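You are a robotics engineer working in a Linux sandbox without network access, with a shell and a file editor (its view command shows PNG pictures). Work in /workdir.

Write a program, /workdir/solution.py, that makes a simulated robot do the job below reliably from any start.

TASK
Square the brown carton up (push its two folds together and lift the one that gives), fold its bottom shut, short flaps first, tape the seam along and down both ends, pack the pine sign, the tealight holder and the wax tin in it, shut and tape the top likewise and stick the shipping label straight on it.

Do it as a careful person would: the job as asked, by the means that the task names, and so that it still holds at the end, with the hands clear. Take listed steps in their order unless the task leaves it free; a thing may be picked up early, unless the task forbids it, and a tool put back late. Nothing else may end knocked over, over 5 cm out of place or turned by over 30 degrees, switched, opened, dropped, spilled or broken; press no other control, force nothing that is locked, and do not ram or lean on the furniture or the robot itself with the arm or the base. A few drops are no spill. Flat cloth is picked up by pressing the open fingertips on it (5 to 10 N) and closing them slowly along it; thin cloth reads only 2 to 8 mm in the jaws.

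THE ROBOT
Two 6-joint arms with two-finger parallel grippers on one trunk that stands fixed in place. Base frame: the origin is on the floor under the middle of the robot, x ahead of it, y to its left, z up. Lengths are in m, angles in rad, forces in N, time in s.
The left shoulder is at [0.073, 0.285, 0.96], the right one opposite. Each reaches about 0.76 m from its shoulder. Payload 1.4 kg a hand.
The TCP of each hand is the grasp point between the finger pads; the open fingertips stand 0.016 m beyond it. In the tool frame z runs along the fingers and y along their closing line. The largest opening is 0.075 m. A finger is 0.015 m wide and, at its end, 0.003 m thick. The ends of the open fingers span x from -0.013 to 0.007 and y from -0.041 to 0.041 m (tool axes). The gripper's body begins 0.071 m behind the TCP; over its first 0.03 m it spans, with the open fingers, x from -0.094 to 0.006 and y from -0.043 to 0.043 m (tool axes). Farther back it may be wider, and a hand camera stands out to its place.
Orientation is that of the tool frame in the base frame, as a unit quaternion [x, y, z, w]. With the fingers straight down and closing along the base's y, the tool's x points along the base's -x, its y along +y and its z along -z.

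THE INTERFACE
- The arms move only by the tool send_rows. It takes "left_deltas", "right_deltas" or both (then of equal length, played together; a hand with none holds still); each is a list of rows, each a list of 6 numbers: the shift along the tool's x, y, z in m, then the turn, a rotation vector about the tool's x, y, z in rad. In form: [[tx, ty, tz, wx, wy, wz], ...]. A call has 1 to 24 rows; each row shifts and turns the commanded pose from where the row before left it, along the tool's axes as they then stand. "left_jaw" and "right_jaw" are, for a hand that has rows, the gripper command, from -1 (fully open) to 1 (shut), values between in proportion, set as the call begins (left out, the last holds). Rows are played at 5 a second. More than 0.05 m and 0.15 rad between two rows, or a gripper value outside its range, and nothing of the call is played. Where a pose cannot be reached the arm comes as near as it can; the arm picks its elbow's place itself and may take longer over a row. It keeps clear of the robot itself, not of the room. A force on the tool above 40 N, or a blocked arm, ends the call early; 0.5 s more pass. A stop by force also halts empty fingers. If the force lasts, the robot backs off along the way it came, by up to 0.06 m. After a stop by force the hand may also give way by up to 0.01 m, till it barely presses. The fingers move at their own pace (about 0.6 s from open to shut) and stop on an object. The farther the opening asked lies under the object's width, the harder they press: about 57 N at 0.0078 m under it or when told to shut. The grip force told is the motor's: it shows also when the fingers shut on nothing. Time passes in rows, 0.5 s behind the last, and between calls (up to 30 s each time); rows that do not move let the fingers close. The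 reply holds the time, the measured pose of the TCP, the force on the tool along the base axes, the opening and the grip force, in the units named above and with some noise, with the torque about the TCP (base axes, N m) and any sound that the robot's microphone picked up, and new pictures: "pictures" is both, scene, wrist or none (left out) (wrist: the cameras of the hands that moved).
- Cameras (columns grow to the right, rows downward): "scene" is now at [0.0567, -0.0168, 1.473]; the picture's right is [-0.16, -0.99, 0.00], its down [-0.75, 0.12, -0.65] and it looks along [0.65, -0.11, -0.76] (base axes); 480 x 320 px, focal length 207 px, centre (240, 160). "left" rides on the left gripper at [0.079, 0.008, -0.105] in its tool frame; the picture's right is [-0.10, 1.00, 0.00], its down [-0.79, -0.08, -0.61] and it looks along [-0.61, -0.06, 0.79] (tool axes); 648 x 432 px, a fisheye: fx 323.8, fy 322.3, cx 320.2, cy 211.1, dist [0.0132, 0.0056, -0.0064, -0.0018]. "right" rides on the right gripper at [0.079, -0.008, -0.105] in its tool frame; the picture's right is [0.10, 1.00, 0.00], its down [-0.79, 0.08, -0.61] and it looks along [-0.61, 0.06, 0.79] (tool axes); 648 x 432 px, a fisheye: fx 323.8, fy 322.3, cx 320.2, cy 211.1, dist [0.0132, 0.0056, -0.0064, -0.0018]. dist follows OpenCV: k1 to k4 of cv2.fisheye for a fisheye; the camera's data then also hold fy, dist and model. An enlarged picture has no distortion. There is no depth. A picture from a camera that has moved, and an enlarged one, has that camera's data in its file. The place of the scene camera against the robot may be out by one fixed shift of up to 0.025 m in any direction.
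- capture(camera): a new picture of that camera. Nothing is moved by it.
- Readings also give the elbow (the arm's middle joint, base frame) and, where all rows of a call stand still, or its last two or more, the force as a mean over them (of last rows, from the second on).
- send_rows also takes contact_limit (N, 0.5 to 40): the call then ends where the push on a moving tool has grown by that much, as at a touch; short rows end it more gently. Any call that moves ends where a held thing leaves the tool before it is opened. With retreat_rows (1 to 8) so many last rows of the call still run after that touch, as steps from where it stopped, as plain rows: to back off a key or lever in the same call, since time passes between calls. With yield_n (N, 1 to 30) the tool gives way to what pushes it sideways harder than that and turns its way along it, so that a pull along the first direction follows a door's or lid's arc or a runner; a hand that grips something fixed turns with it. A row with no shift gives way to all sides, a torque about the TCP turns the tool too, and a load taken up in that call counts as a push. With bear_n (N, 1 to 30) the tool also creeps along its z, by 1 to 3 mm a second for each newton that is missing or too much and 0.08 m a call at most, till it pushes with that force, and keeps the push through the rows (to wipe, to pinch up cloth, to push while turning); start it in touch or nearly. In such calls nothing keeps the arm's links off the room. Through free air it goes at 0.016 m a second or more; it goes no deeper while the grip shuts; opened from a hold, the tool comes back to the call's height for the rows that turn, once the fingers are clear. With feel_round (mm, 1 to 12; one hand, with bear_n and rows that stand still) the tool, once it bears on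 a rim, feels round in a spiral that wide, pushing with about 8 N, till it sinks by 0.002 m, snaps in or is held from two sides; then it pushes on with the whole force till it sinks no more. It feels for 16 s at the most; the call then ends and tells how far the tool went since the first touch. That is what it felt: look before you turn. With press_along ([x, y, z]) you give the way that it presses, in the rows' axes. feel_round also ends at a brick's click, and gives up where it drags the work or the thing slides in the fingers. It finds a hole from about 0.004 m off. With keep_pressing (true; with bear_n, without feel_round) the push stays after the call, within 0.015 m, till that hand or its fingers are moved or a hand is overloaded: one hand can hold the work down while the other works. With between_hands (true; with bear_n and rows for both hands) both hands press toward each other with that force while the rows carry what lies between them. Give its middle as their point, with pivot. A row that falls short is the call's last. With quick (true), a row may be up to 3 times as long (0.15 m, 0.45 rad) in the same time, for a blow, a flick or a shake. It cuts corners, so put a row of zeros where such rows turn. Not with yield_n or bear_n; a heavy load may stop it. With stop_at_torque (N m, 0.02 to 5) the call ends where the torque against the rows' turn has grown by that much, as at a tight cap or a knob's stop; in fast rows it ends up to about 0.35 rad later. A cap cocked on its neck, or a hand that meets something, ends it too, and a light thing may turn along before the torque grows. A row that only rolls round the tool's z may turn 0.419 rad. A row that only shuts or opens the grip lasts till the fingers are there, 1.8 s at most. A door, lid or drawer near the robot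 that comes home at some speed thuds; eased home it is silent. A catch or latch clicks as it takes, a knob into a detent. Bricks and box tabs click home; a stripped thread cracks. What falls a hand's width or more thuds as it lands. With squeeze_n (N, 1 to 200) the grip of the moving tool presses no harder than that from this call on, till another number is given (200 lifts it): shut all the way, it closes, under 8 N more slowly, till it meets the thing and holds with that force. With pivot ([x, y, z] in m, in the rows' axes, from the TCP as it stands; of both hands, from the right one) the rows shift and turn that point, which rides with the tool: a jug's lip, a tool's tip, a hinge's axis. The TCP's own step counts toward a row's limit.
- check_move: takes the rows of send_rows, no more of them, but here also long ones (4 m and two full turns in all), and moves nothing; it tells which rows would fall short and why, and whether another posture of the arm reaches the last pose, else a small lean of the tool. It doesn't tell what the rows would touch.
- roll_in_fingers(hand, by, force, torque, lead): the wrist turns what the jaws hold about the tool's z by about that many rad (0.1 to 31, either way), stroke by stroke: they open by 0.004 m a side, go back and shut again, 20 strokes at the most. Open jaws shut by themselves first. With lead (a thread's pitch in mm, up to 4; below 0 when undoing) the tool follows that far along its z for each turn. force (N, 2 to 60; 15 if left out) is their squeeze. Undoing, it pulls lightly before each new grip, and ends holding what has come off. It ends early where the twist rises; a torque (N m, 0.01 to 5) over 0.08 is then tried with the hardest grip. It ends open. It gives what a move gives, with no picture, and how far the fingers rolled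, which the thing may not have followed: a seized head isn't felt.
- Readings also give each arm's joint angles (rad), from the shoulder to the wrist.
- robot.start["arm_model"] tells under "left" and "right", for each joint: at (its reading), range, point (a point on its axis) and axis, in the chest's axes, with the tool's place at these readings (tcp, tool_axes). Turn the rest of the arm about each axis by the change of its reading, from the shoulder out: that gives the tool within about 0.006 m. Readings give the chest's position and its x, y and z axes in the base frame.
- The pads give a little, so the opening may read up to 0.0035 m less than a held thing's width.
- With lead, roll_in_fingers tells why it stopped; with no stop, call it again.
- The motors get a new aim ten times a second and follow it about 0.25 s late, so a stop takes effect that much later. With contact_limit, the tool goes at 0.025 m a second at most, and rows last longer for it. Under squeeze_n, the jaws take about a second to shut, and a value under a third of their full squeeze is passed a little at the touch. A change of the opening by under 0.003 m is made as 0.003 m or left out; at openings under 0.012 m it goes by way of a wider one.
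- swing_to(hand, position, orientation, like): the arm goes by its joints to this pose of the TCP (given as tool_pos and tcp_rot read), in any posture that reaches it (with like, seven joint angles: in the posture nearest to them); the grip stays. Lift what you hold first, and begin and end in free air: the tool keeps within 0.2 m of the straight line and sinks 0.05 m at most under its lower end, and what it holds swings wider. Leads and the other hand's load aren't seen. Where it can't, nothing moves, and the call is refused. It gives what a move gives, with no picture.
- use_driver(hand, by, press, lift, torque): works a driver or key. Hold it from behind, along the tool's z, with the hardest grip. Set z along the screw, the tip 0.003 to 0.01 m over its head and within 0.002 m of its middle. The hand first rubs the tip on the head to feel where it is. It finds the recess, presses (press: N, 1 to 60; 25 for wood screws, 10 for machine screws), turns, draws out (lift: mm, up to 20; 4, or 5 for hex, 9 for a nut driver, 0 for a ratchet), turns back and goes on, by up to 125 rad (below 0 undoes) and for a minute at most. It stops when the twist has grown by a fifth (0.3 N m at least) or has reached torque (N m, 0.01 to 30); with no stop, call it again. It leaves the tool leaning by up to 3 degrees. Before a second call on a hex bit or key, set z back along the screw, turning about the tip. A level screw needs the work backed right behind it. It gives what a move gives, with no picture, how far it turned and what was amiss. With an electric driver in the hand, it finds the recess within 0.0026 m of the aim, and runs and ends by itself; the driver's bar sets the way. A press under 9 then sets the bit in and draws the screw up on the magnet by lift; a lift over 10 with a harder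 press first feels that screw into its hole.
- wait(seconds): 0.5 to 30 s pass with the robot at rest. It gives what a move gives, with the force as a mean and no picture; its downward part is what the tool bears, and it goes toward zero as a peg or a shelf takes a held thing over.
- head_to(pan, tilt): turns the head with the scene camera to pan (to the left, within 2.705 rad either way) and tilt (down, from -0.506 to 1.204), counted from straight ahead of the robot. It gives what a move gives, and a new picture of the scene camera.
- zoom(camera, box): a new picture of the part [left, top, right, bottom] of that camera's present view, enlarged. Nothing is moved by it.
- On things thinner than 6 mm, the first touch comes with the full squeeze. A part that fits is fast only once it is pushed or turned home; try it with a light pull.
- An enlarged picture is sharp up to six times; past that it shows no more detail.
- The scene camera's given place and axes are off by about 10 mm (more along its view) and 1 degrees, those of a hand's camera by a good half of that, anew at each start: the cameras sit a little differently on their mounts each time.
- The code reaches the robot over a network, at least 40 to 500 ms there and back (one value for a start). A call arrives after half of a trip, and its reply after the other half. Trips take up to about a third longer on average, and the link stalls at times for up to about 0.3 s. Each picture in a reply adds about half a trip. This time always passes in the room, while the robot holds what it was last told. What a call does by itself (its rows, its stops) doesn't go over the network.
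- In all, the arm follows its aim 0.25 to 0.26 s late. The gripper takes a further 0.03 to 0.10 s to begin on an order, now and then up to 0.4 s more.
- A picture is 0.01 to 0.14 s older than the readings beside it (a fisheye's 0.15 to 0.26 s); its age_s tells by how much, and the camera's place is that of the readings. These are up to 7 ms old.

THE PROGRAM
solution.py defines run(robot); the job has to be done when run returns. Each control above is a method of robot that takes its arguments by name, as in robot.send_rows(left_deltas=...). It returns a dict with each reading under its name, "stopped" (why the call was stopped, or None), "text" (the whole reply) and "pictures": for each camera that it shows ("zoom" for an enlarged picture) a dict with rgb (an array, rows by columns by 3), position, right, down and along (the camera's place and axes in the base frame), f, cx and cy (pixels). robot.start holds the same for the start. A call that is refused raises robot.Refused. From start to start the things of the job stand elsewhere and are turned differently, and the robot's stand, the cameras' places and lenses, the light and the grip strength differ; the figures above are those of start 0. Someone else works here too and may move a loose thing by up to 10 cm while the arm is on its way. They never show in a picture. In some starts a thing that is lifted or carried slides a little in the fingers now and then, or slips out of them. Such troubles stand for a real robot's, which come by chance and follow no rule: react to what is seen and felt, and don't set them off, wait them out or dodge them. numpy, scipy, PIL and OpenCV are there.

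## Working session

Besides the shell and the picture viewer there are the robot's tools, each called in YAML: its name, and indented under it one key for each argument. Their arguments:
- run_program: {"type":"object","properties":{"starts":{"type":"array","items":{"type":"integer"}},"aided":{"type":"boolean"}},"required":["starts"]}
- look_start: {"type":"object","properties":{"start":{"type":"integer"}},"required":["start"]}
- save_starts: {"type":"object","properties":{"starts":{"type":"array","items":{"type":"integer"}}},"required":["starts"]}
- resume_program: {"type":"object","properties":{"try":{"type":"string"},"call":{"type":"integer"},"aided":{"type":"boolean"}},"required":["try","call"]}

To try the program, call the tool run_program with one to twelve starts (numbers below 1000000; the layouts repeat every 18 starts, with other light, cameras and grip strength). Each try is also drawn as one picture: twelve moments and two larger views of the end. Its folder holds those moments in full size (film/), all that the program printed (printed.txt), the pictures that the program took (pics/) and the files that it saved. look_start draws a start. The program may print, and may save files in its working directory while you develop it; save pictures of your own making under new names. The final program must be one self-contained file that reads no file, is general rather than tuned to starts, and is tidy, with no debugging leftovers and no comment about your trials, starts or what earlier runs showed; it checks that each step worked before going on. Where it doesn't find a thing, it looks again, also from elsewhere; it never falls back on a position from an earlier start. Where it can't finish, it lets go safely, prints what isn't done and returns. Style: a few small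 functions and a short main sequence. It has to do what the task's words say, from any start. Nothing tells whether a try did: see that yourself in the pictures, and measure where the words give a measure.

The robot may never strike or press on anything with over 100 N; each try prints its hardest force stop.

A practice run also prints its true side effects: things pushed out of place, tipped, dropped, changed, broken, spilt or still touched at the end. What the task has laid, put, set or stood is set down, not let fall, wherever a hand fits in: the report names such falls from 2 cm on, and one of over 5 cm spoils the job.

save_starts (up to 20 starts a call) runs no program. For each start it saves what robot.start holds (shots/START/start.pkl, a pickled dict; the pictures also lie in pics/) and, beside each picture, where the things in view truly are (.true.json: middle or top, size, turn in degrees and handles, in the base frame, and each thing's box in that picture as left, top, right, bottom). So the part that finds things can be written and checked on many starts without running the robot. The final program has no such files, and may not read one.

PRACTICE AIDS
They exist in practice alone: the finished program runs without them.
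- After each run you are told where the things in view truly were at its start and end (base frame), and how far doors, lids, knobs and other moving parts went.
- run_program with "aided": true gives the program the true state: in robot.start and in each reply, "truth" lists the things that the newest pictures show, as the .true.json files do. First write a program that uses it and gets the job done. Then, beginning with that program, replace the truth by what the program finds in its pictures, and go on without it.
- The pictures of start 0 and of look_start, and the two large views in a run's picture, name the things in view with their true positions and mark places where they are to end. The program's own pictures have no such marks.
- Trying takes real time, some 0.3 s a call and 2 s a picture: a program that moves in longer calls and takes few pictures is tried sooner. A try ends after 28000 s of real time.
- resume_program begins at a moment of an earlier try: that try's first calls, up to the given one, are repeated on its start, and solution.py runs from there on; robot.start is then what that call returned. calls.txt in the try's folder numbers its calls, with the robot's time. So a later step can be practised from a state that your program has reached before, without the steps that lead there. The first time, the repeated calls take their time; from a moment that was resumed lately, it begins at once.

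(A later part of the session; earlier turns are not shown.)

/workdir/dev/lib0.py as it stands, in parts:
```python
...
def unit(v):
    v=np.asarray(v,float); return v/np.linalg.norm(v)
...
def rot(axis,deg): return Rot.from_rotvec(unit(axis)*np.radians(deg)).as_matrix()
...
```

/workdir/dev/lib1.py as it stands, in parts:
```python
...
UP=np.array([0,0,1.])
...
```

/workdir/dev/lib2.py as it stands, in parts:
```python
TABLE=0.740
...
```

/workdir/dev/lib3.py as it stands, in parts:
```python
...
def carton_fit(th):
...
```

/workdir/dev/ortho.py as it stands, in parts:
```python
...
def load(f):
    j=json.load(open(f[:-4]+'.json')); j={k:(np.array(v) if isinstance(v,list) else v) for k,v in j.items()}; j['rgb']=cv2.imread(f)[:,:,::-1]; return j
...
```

View /workdir/pics/a.png

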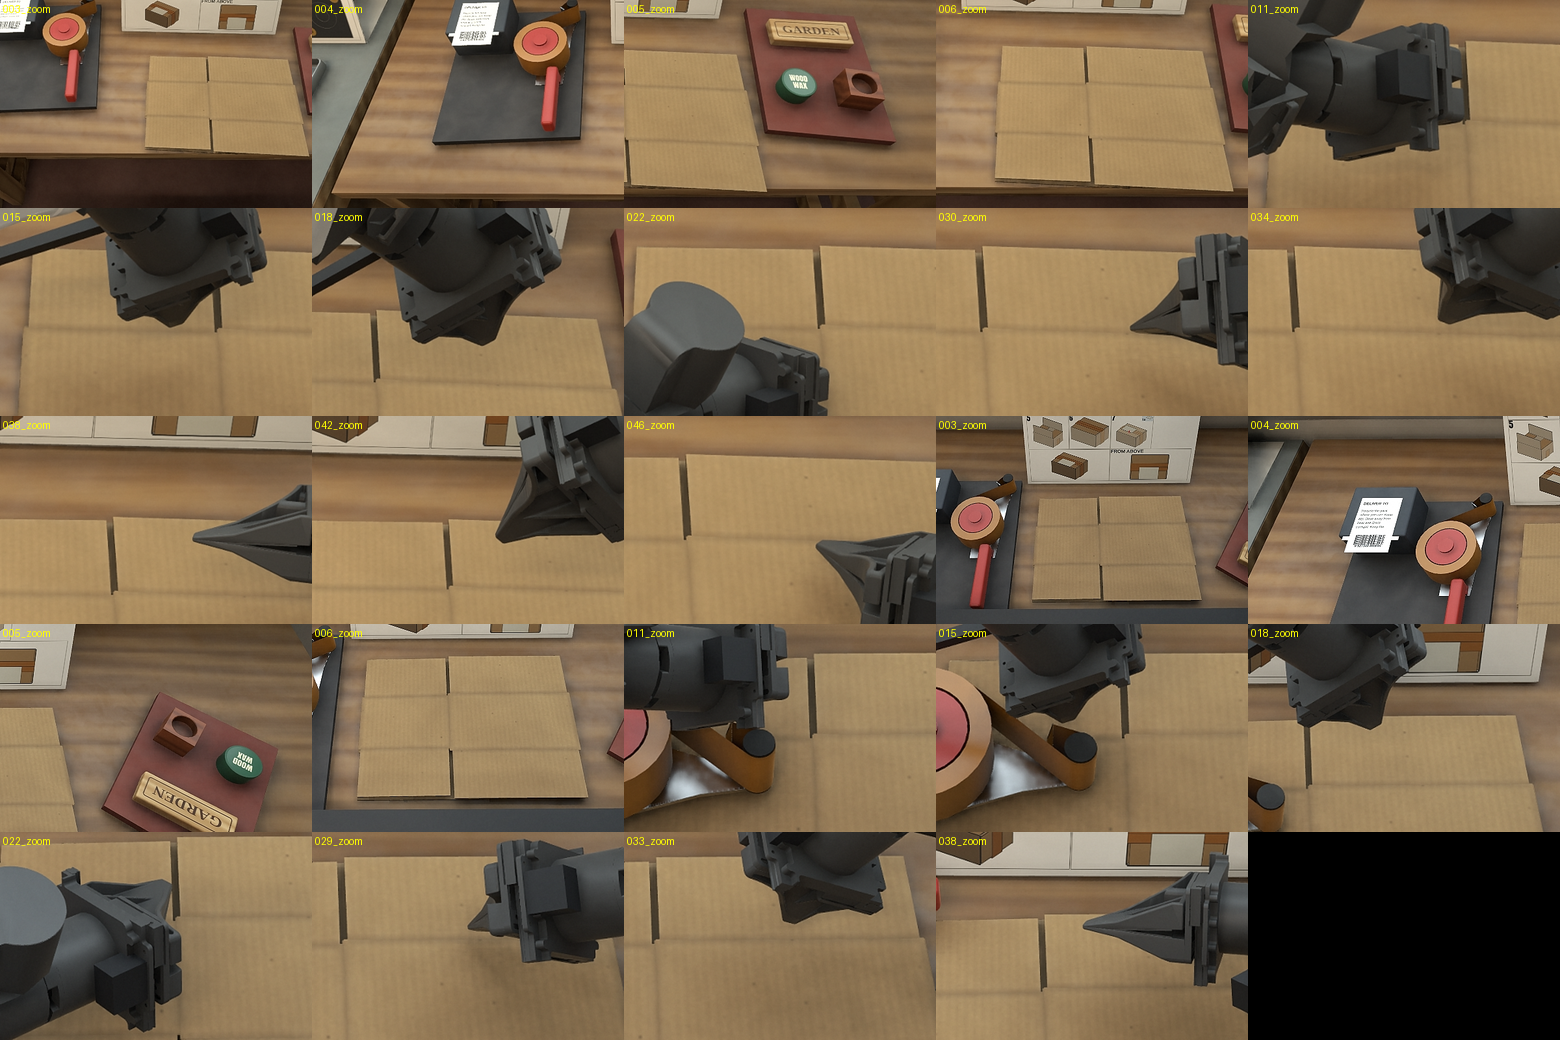

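```bash
cd /workdir; cat > dev/vis.py <<'EOF'
import cv2
class View:
    """A picture, its camera, and maps that tell how well an edge of each direction fits at each pixel."""
    def __init__(s,pic,turn=np.eye(3),shift=np.zeros(3)):
        s.rgb=pic['rgb']; s.f=pic['f']; s.mid=np.array([pic['cx'],pic['cy']])-0.5
        s.eye=np.array(pic['position'])+shift; s.axes=turn@np.column_stack([pic['right'],pic['down'],pic['along']])
        x=cv2.GaussianBlur(np.log(s.rgb.astype(np.float32)+10),(0,0),1.0)
        s.tone=np.dstack([x.mean(2),2*(x[...,0]-x[...,1]),1.5*(x[...,1]-x[...,2])])
        gy,gx=np.gradient(s.tone,axis=(0,1))
        g=np.array([np.linalg.norm(gx*np.sin(a)-gy*np.cos(a),axis=2) for a in np.arange(12)*np.pi/12])
        e=(g/(g+0.03)-np.roll(g/(g+0.03),6,0)).astype(np.float32)
        s.maps=[np.array([cv2.GaussianBlur(cv2.dilate(m,np.ones((k,k))),(0,0),b) for m in e]) for k,b in((5,2.0),(1,0.9))]
    def project(s,P):
        d=(np.asarray(P)-s.eye)@s.axes
        return s.mid+s.f*d[...,:2]/d[...,2:]
    def at_height(s,uv,z):
        d=s.axes@[*((np.asarray(uv)-s.mid)/s.f),1]
        return s.eye+d*(z-s.eye[2])/d[2]
    def fit(s,P,T,fine=True):
        """Edge evidence at points P of a model whose edges run along T there."""
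        a=s.project(P); d=s.project(P+0.002*T)-a; m=s.maps[int(fine)]
        k=np.round(np.arctan2(d[...,1],d[...,0])*12/np.pi).astype(int)%12
        c=np.clip(a,0,np.array(m.shape[:0:-1])-1.001); i=c.astype(int); u,v=i[...,0],i[...,1]; fu,fv=(c-i)[...,0],(c-i)[...,1]
        e=(m[k,v,u]*(1-fu)+m[k,v,u+1]*fu)*(1-fv)+(m[k,v+1,u]*(1-fu)+m[k,v+1,u+1]*fu)*fv
        return np.where((c==a).all(-1),e,0)
def outline(faces,eye,lines=(),pitch=0.008):
    """Points and directions along those edges of the parallelograms (corner, side, side) that are seen from eye."""
    F=np.array(faces,float).reshape(-1,3,3); P=[]; T=[]
    for a,d in [e for o,u,v in F for e in((o,u),(o+v,u),(o,v),(o+u,v))]+list(lines):
        n=max(1,int(np.linalg.norm(d)/pitch)); P+=[a+d*(i+0.5)/n for i in range(n)]; T+=[unit(d)]*n
    P,T=np.array(P),np.array(T); seen=np.ones(len(P),bool); ray=eye-P
    for o,u,v in F:
        n=np.cross(u,v); t=((o-P)@n)/(ray@n+1e-15); uv=(P+t[:,None]*ray-o)@np.linalg.pinv(np.array([u,v]))
        seen&=~((t>0.002)&(uv>0).all(1)&(uv<1).all(1))
    keep=np.unique(np.round(P[seen]/0.005),axis=0,return_index=True)[1]
    return P[seen][keep],T[seen][keep]
def climb(score,x,step,rounds=5):
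    x=np.array(x,float); step=np.diag(step); best=score(x[None])[0]
    moves=np.array([a*u+b*v for i,u in enumerate(step) for v in step[:i] for a in(-1,1) for b in(-1,1)]+[*step,*-step])
    for k in range(rounds):
        for _ in range(12):
            v=score(x+moves*0.5**k)
            if v.max()<=best: break
            best=v.max(); x=x+moves[v.argmax()]*0.5**k
    return x,best
def placed(X,P,T):
    R=Rot.from_euler('z',X[:,2:3],degrees=True).as_matrix().transpose(0,2,1)
    return P@R+np.c_[X[:,:2],0*X[:,0]][:,None],T@R
def tube(a,flaps=(0,)*8):
    """Faces of the carton in its own axes (bottom to top, along the seam, across it), about its middle."""
    H,L,W=np.eye(3); a=np.radians(a); d=-np.cos(a)*L+np.sin(a)*W; n=np.sin(a)*L+np.cos(a)*W; out=[]
    for i,(mid,run,o,h) in enumerate(((-0.075*d,0.21*L,-W,0.051),(0.075*d,0.21*L,W,0.051),(0.105*L,0.15*d,n,0.047),(-0.105*L,0.15*d,-n,0.047))):
        c=mid+0.003*o-run/2; out.append((c-h*H,run,2*h*H))
        for e,sg in enumerate((-1,1)):
            t=np.radians(flaps[4*e+i]); out.append((c+sg*h*H+0.015*run,0.97*run,0.075*(sg*np.cos(t)*H-np.sin(t)*o)))
    return np.array(out)
def lying_faces(a,flaps=(0,)*8):
    F=tube(a,flaps); r=np.radians(a); F[:,0]+=[0,-0.075*np.cos(r),TABLE+0.0035+0.075*np.sin(r)]
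    return F
def draw(v,P,name=None):
    im=cv2.resize(v.rgb,None,fx=2,fy=2,interpolation=cv2.INTER_CUBIC)
    for u in v.project(P): cv2.circle(im,tuple(int(k) for k in np.round((u+0.5)*2-0.5)),1,(0,255,255),-1)
    if name: cv2.imwrite(name,im[...,::-1])
    return im
EOF
cat > dev/t1.py <<'EOF'
import pickle,glob,sys,time
for f in ('lib0','lib1','lib2','lib3','vis'): exec(open('/workdir/dev/%s.py'%f).read())
def true_cam(D):
    obs=[]
    for d in D:
        if d['tag']=='carton':
            th={t['name']:t for t in d['truth']}; o,K,a=carton_fit(th); Y=rot(UP,np.degrees(np.arctan2(K[1,0],K[0,0]))); c=o+0.075*np.cos(np.radians(a))*Y[:,1]; c[2]=0
            v=View(d['pic']); P,T=outline(lying_faces(2),Y.T@(v.eye-c)); obs.append((v,P@Y.T+c,T@Y.T)); piv=c+TABLE*UP
        for t in d['truth']:
            if d['tag'] in('gun','goods') and t['name'] in('shipping label','black work board','red work board'):
                Y=rot(UP,t['yaw']); a,b=t['size'][:2]; c=np.array([*t['centre'][:2],t['foot_top_z'][1]-(0.001 if 'label' in t['name'] else 0)]); v=View(d['pic'])
                obs.append((v,*outline([(c-Y@[a/2,b/2,0],a*Y[:,0],b*Y[:,1])],v.eye)))
    def score(X,fine):
        R=Rot.from_rotvec(X[:,3:]).as_matrix().transpose(0,2,1)
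        return sum(v.fit((P-piv)@R+piv+X[:,None,:3],T@R,fine).sum(1) for v,P,T in obs)/sum(len(o[1]) for o in obs)
    G=np.array([[x,y,z,0,0,0] for x in np.arange(-0.06,0.061,0.006) for y in np.arange(-0.06,0.061,0.006) for z in (-0.02,0,0.02)])
    x=G[score(G,0).argmax()]; x,_=climb(lambda X:score(X,0),x,[0.004]*3+[0.01]*3,3); x,b=climb(lambda X:score(X,1),x,[0.002]*3+[0.006]*3,4)
    R=Rot.from_rotvec(x[3:]).as_matrix(); eye=obs[0][0].eye
    return R.T,R.T@(eye-piv-x[:3])+piv-eye,b,obs
if __name__=='__main__':
  ims=[]
  for r in sorted(glob.glob('runs/064*')):
    D=pickle.load(open(r+'/data.pkl','rb')); t0=time.time(); turn,shift,b,obs=true_cam(D)
    print(r,'turn',np.degrees(Rot.from_matrix(turn).as_rotvec()).round(2),'shift',(shift*1000).round(),'score %.2f'%b,'%.1fs'%(time.time()-t0))
    row=[]
    for d in D:
        if isinstance(d['tag'],tuple) and (d['tag'][1]==2 or d['tag'][0]=='right' and d['tag'][1] in(0,3,4)):
            v=View(d['pic'],turn,shift); p,R=d['pose'][d['tag'][0]]
            im=draw(v,np.array([p+R@[x,0,0.016] for x in(-0.011,-0.003,0.004)]+[p+R@[-0.003,0,0.006]])); u=(v.project(p+R@[-0.003,0,0.016])*2).astype(int)
            row.append(cv2.getRectSubPix(im,(200,160),(float(u[0]),float(u[1]))))
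    ims.append(np.hstack((row+[row[0]*0]*5)[:5])); mmpp=np.linalg.norm(p-v.eye)/v.f*500
  print('mm per px',mmpp); cv2.imwrite('pics/a.png',np.vstack(ims)[...,::-1])
EOF
python3 dev/t1.py
```

```text
runs/064_start0 turn [0.24 0.23 0.39] shift [22. 11. -6.] score 0.30 0.9s
runs/064_start11 turn [ 0.19  0.7  -0.53] shift [-17. -16.   7.] score 0.08 1.0s
runs/064_start14 turn [ 0.24 -0.5  -0.13] shift [-18.  -6.   0.] score 0.24 0.9s
runs/064_start17 turn [-0.13  1.88 -0.59] shift [-4. 18. -5.] score 0.07 1.0s
runs/064_start3 turn [0.33 2.05 2.31] shift [56. -5.  5.] score 0.13 1.1s
runs/064_start4 turn [-0.34 -1.46  0.52] shift [-11.   7.  -6.] score 0.27 0.7s
mm per px 0.2529487869620795
```

View /workdir/pics/a.png

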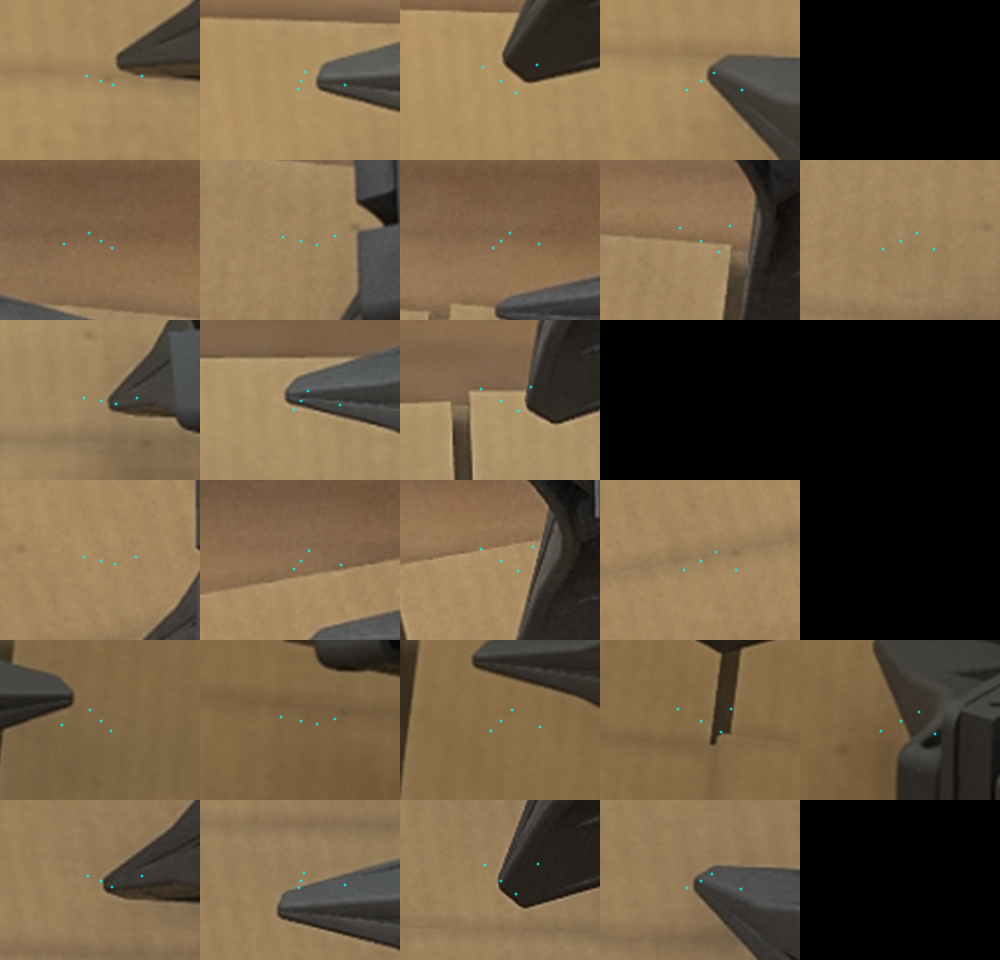

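```bash
cd /workdir; ls; ls dev; wc -l dev/lib*.py; cat dev/lib0.py dev/lib1.py
```

```text
__pycache__
dev
pics
runs
shots
solution.py
start0
tab.py
col.py
e1.py
e10.py
e11.py
e12.py
e13.py
e14.py
e15.py
e16.py
e17.py
e18.py
e19.py
e2.py
e20.py
e21.py
e22.py
e23.py
e24.py
e25.py
e26.py
e27.py
e28.py
e29.py
e3.py
e30.py
e31.py
e4.py
e5.py
e6.py
e7.py
e8.py
e9.py
fitj.py
kin.py
last.sh
lay.py
lib0.py
lib1.py
lib2.py
lib3.py
mk.sh
mont.py
ortho.py
p.sh
s1.py
s2.py
s3.py
t1.py
tp.py
vis.py
   25 dev/lib0.py
  119 dev/lib1.py
   54 dev/lib2.py
  191 dev/lib3.py
  389 total
import numpy as np
from scipy.spatial.transform import Rotation as Rot
np.set_printoptions(precision=4,suppress=True,linewidth=160)
SIDE={'left':1.0,'right':-1.0}
def unit(v):
    v=np.asarray(v,float); return v/np.linalg.norm(v)
def frame(z,x):
    z=unit(z); x=np.asarray(x,float); x=unit(x-z*(x@z))
    return np.column_stack([x,np.cross(z,x),z])
def rot(axis,deg): return Rot.from_rotvec(unit(axis)*np.radians(deg)).as_matrix()
def joints(hand,p,R):
    """(yaw, shoulder, elbow, pitch, wrist yaw, roll), margin"""
    w=p-0.1662*R[:,2]-0.044*R[:,0]-np.array([0.06,0.3*SIDE[hand],0.96])
    yaw=np.arctan2(w[1],w[0]); Rz=rot([0,0,1],np.degrees(yaw)); Rl=Rz.T@R
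    z=Rl[:,2]; side=np.arcsin(np.clip(z[1],-1,1)); pitch=np.arctan2(-z[2],z[0])
    r=np.hypot(w[0],w[1])-0.02-0.074*np.cos(pitch); h=w[2]+0.074*np.sin(pitch)
    a,b=0.264,np.hypot(0.245,0.06); d=np.hypot(r,h)
    c=(a*a+d*d-b*b)/(2*a*d); up=np.arctan2(h,r)+np.arccos(np.clip(c,-1,1))
    fore=np.arctan2(h-a*np.sin(up),r-a*np.cos(up))-np.arctan2(0.06,0.245)
    q2=np.pi/2-up; q3=-fore-q2+np.pi/2; q4=pitch+fore
    x0=np.array([-np.sin(pitch),0,-np.cos(pitch)]); y0=np.cross(z,x0)
    roll=np.arctan2(Rl[:,0]@y0,Rl[:,0]@x0)
    q=np.array([yaw,q2,q3,q4,side,roll])
    m=min((a+b-d)*10,2.5-abs(yaw),q2+1.536,2.059-q2,q3-0.035,3.054-q3,1.536-abs(q4),1.536-abs(side),2.059-abs(roll))
    return q,m
DOWN=frame([0,0,-1],[-1,0,0])
def tool_pose(hand,q):
    yaw,q2,q3,q4,side,roll=q
    fore=np.pi/2-q2-q3; pitch=q4-fore
    r=0.02+0.264*np.sin(q2)+0.245*np.cos(fore)-0.06*np.sin(fore)+0.074*np.cos(pitch)
    h=0.264*np.cos(q2)+0.245*np.sin(fore)+0.06*np.cos(fore)-0.074*np.sin(pitch)
    z=np.array([np.cos(pitch)*np.cos(side),np.sin(side),-np.sin(pitch)*np.cos(side)])
    x0=np.array([-np.sin(pitch),0,-np.cos(pitch)]); x=x0*np.cos(roll)+np.cross(z,x0)*np.sin(roll)
    Rz=rot([0,0,1],np.degrees(yaw)); R=Rz@frame(z,x)
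    return np.array([0.06,0.3*SIDE[hand],0.96])+Rz@[r,0,h]+R@[0.044,0,0.1662],R
DRAG=np.array([0.005,0.016,0.019,0.02,0.018,0.013])
STIFF=np.array([80,80,80,10,10,10.])
def jacobian(h,q,at=(0,0,0)):
    p,R=tool_pose(h,q); J=np.zeros((3,6))
    for i in range(6):
        p1,R1=tool_pose(h,q+1e-4*np.eye(6)[i]); J[:,i]=(p1+R1@at-p-R@at)/1e-4
    return J
class Rig:
    def __init__(s,robot):
        s.r=robot; s.last=robot.start; s.cmd={h:s.pose(h) for h in SIDE}; s.aim=dict(s.cmd); s.lead={h:np.zeros(6) for h in SIDE}
        s.log=[]; s.bias={h:np.zeros(3) for h in SIDE}; s.load={h:None for h in SIDE}; s.push={h:np.zeros(3) for h in SIDE}; s.at={h:np.array([-0.003,0,0.014]) for h in SIDE}
    def pose(s,h):
        return np.array(s.last[h+'_tool_pos']),Rot.from_quat(s.last[h+'_tcp_rot']).as_matrix()
    def swing(s,h,p,R):
        s.last=s.r.swing_to(hand=h,position=[float(v) for v in p],orientation=[float(v) for v in Rot.from_matrix(R).as_quat()])
        s.cmd[h]=s.aim[h]=(np.array(p,float),R); s.lead[h]=np.zeros(6); s.bias[h]=np.zeros(3)
    def rows(s,h,way,n):
        out=[]; p,R=s.aim[h]; cp,cR=s.cmd[h]; q=joints(h,p,R)[0]; lead=s.lead[h]; F=s.push[h]
        for (p1,R1,*F1),k in zip(way,n):
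            w=Rot.from_matrix(R.T@R1).as_rotvec(); p0,R0,F0=p,R,F; F1=np.array(F1[0],float) if F1 else np.zeros(3)
            for i in range(1,k+1):
                p=p0+(p1-p0)*i/k; R=R0@Rot.from_rotvec(w*i/k).as_matrix()
                qn,m=joints(h,p,R)
                if m<0 and i==k: print('OUT OF REACH',h,p.round(2),qn.round(1),round(m,2))
                lead=np.clip(lead+8*(qn-q),-DRAG,DRAG); q=qn
                F=F0+(F1-F0)*i/k
                pn,Rn=tool_pose(h,q+lead+(jacobian(h,q,s.at[h]).T@F/STIFF if F.any() else 0)+(jacobian(h,q,s.load[h][1])[2]*s.load[h][0]/STIFF if s.load[h] else 0))
                pn=pn+s.bias[h]; d=cR.T@(pn-cp); t=Rot.from_matrix(cR.T@Rn).as_rotvec()
                f=min(1,0.049/max(np.linalg.norm(d),1e-9),0.148/max(np.linalg.norm(t),1e-9))
                cp,cR=cp+cR@d*f,cR@Rot.from_rotvec(t*f).as_matrix()
                out.append(([*(d*f),*(t*f)],(cp,cR),(p,R),lead,F))
        return out
    def go(s,left=None,right=None,step=0.03,turn=0.1,jaw=None,rest=0,**kw):
        ways={h:(w if isinstance(w,list) else [w]) for h,w in(('left',left),('right',right)) if w is not None}
        n=[]
        for i in range(len(next(iter(ways.values())))):
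            k=1
            for h,w in ways.items():
                a=w[i-1] if i else s.aim[h]
                k=max(k,np.linalg.norm(np.array(w[i][0])-a[0])/step,Rot.from_matrix(a[1].T@w[i][1]).magnitude()/turn,np.linalg.norm((np.array(w[i][2]) if len(w[i])>2 else 0)-(s.push[h] if not i else np.array(a[2]) if len(a)>2 else np.zeros(3)))/2.5)
            n.append(int(np.ceil(k-1e-6)))
        rows={h:s.rows(h,[(np.array(p,float),*R) for p,*R in w],n) for h,w in ways.items()}
        for h in rows: rows[h]+=[([0]*6,*rows[h][-1][1:])]*rest
        N=sum(n)+rest; pics=kw.pop('pictures',None)
        for i in range(0,N,24):
            a={h+'_deltas':[[float(v) for v in r[0]] for r in rows[h][i:i+24]] for h in rows}
            if jaw is not None: a.update({h+'_jaw':(jaw[h] if isinstance(jaw,dict) else jaw) for h in rows if not isinstance(jaw,dict) or h in jaw})
            if pics and i+24>=N: a['pictures']=pics
            s.last=s.r.send_rows(**a,**kw)
            for h in rows: _,s.cmd[h],s.aim[h],s.lead[h],s.push[h]=rows[h][i:i+24][-1]
            s.log.append({h:(s.cmd[h],s.aim[h],s.pose(h),s.last[h+'_force'],s.last[h+'_ft_torque']) for h in SIDE})
            extra=[l for l in s.last['text'].split('\n') if not l.startswith(('time','left_','right_','chest','head','left joints','right joints','stops so far','stopped in'))]
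            if extra: print('TEXT',extra)
            if s.last['stopped']:
                print('STOP',s.last['stopped'][:90])
                for h in rows: s.cmd[h]=s.aim[h]=s.pose(h); s.lead[h]=np.zeros(6); s.push[h]=np.zeros(3)
                break
        return s.last
    def trim(s,h,*dirs,gain=0.8):
        (p,R),(c,C)=s.pose(h),s.aim[h]; e=c+C@s.at[h]-p-R@s.at[h]
        s.bias[h]=np.clip(s.bias[h]+gain*(sum(d*(d@e) for d in dirs) if dirs else e),-0.03,0.03)
    def end(s,h):
        p,R=s.pose(h); return p+R@[-0.003,0,0.016]
    def show(s,h,tag=''):
        p,R=s.pose(h); c,C=s.aim[h]
        print(tag,h[0],'t',s.last['time'],'pos',p.round(3),'err',np.round((p-c)*1000).astype(int),np.round(np.degrees(Rot.from_matrix(R@C.T).as_rotvec()),1),'F',np.round(s.last[h+'_force']).astype(int),'gap',s.last[h+'_finger_gap'])
def tip(p,R,at=(-0.003,0,0.016)):
    return np.array(p,float)-R@np.array(at),R
def project(pic,P):
    d=np.asarray(P,float)-pic['position']; x,y,z=d@pic['right'],d@pic['down'],d@pic['along']
    if pic.get('model')=='fisheye':
        r=np.hypot(x,y); t=np.arctan2(r,z); k=pic['dist']
        g=t*(1+k[0]*t**2+k[1]*t**4+k[2]*t**6+k[3]*t**8)/np.maximum(r,1e-9)
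        return np.stack([pic['cx']+pic['f']*g*x,pic['cy']+pic['fy']*g*y],-1)
    return np.stack([pic['cx']+pic['f']*x/z,pic['cy']+pic.get('fy',pic['f'])*y/z],-1)
def zoom(robot,cam,pic,pt,half):
    u,v=project(pic,pt); H,W=pic['rgb'].shape[:2]
    u=np.clip(u,half*1.5,W-half*1.5); v=np.clip(v,half,H-half)
    return robot.zoom(camera=cam,box=[int(u-half*1.5),int(v-half),int(u+half*1.5),int(v+half)])
def tell(r,tag=''):
    out=[]
    for t in r.get('truth',[]):
        n=t['name']
        if n.startswith('brown carton') and 'now' in t: out.append('%s=%.1f'%(''.join(w[0] for w in n.split()[2:]),t['now']))
        if n=='brown carton inside': out.insert(0,'in%s y%d'%(t['top'],t['yaw']))
    print('   TRUE',tag,' '.join(sorted(o for o in out if not o.endswith(('=0.0','=-0.0','=0.1','=0.2','=-0.1')))))
CAMK={'left':np.column_stack([[-0.10,1,0],[-0.79,-0.08,-0.61],[-0.61,-0.06,0.79]]),'right':np.column_stack([[0.10,1,0],[-0.79,0.08,-0.61],[-0.61,0.06,0.79]])}
def look_pose(h,eye,target,xhint):
    al=unit(np.array(target)-eye); x=np.array(xhint,float); dn=unit(-(x-al*(x@al)))
    C=np.column_stack([np.cross(dn,al),dn,al]); u,_,v=np.linalg.svd(CAMK[h]); R=C@(u@v).T
    return np.array(eye)-R@[0.079,0.008*SIDE[h],-0.105],R

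UP=np.array([0,0,1.])
def heading(deg): return np.array([np.cos(np.radians(deg)),np.sin(np.radians(deg)),0])
def gun_tcp(roller,G,beta,rev,L):
    n,t,a=G[:,0],-G[:,1],G[:,2]; b=np.radians(beta)
    z=np.cos(b)*n-np.sin(b)*a; y=t if rev else -t
    return roller-L*n-0.0335*t+0.002*z,np.column_stack([np.cross(y,z),y,z])
def upright(T,gam):
    g=np.radians(gam); n=-np.cos(g)*UP-np.sin(g)*T; t=np.cos(g)*T-np.sin(g)*UP
    return np.column_stack([n,-t,np.cross(t,n)])
def gun_true(t,G0):
    from scipy.optimize import least_squares
    c=np.array(t['centre']); d=np.array(t['handles'][0])-c
    def f(w):
        G=Rot.from_rotvec(w).as_matrix()@G0; n=G[:,0]
        return [*((G@[-0.0935,-0.017,0]-d)/0.0005),(np.degrees(np.arccos(G[2,2]))-t['tilt'])/0.3,*(0.02*w),((np.degrees(np.arctan2(n[1],n[0]))-t['yaw']+180)%360-180)/0.5]
    G=Rot.from_rotvec(least_squares(f,np.zeros(3)).x).as_matrix()@G0
    return c+G@[0.1415,-0.0505,0],G
```

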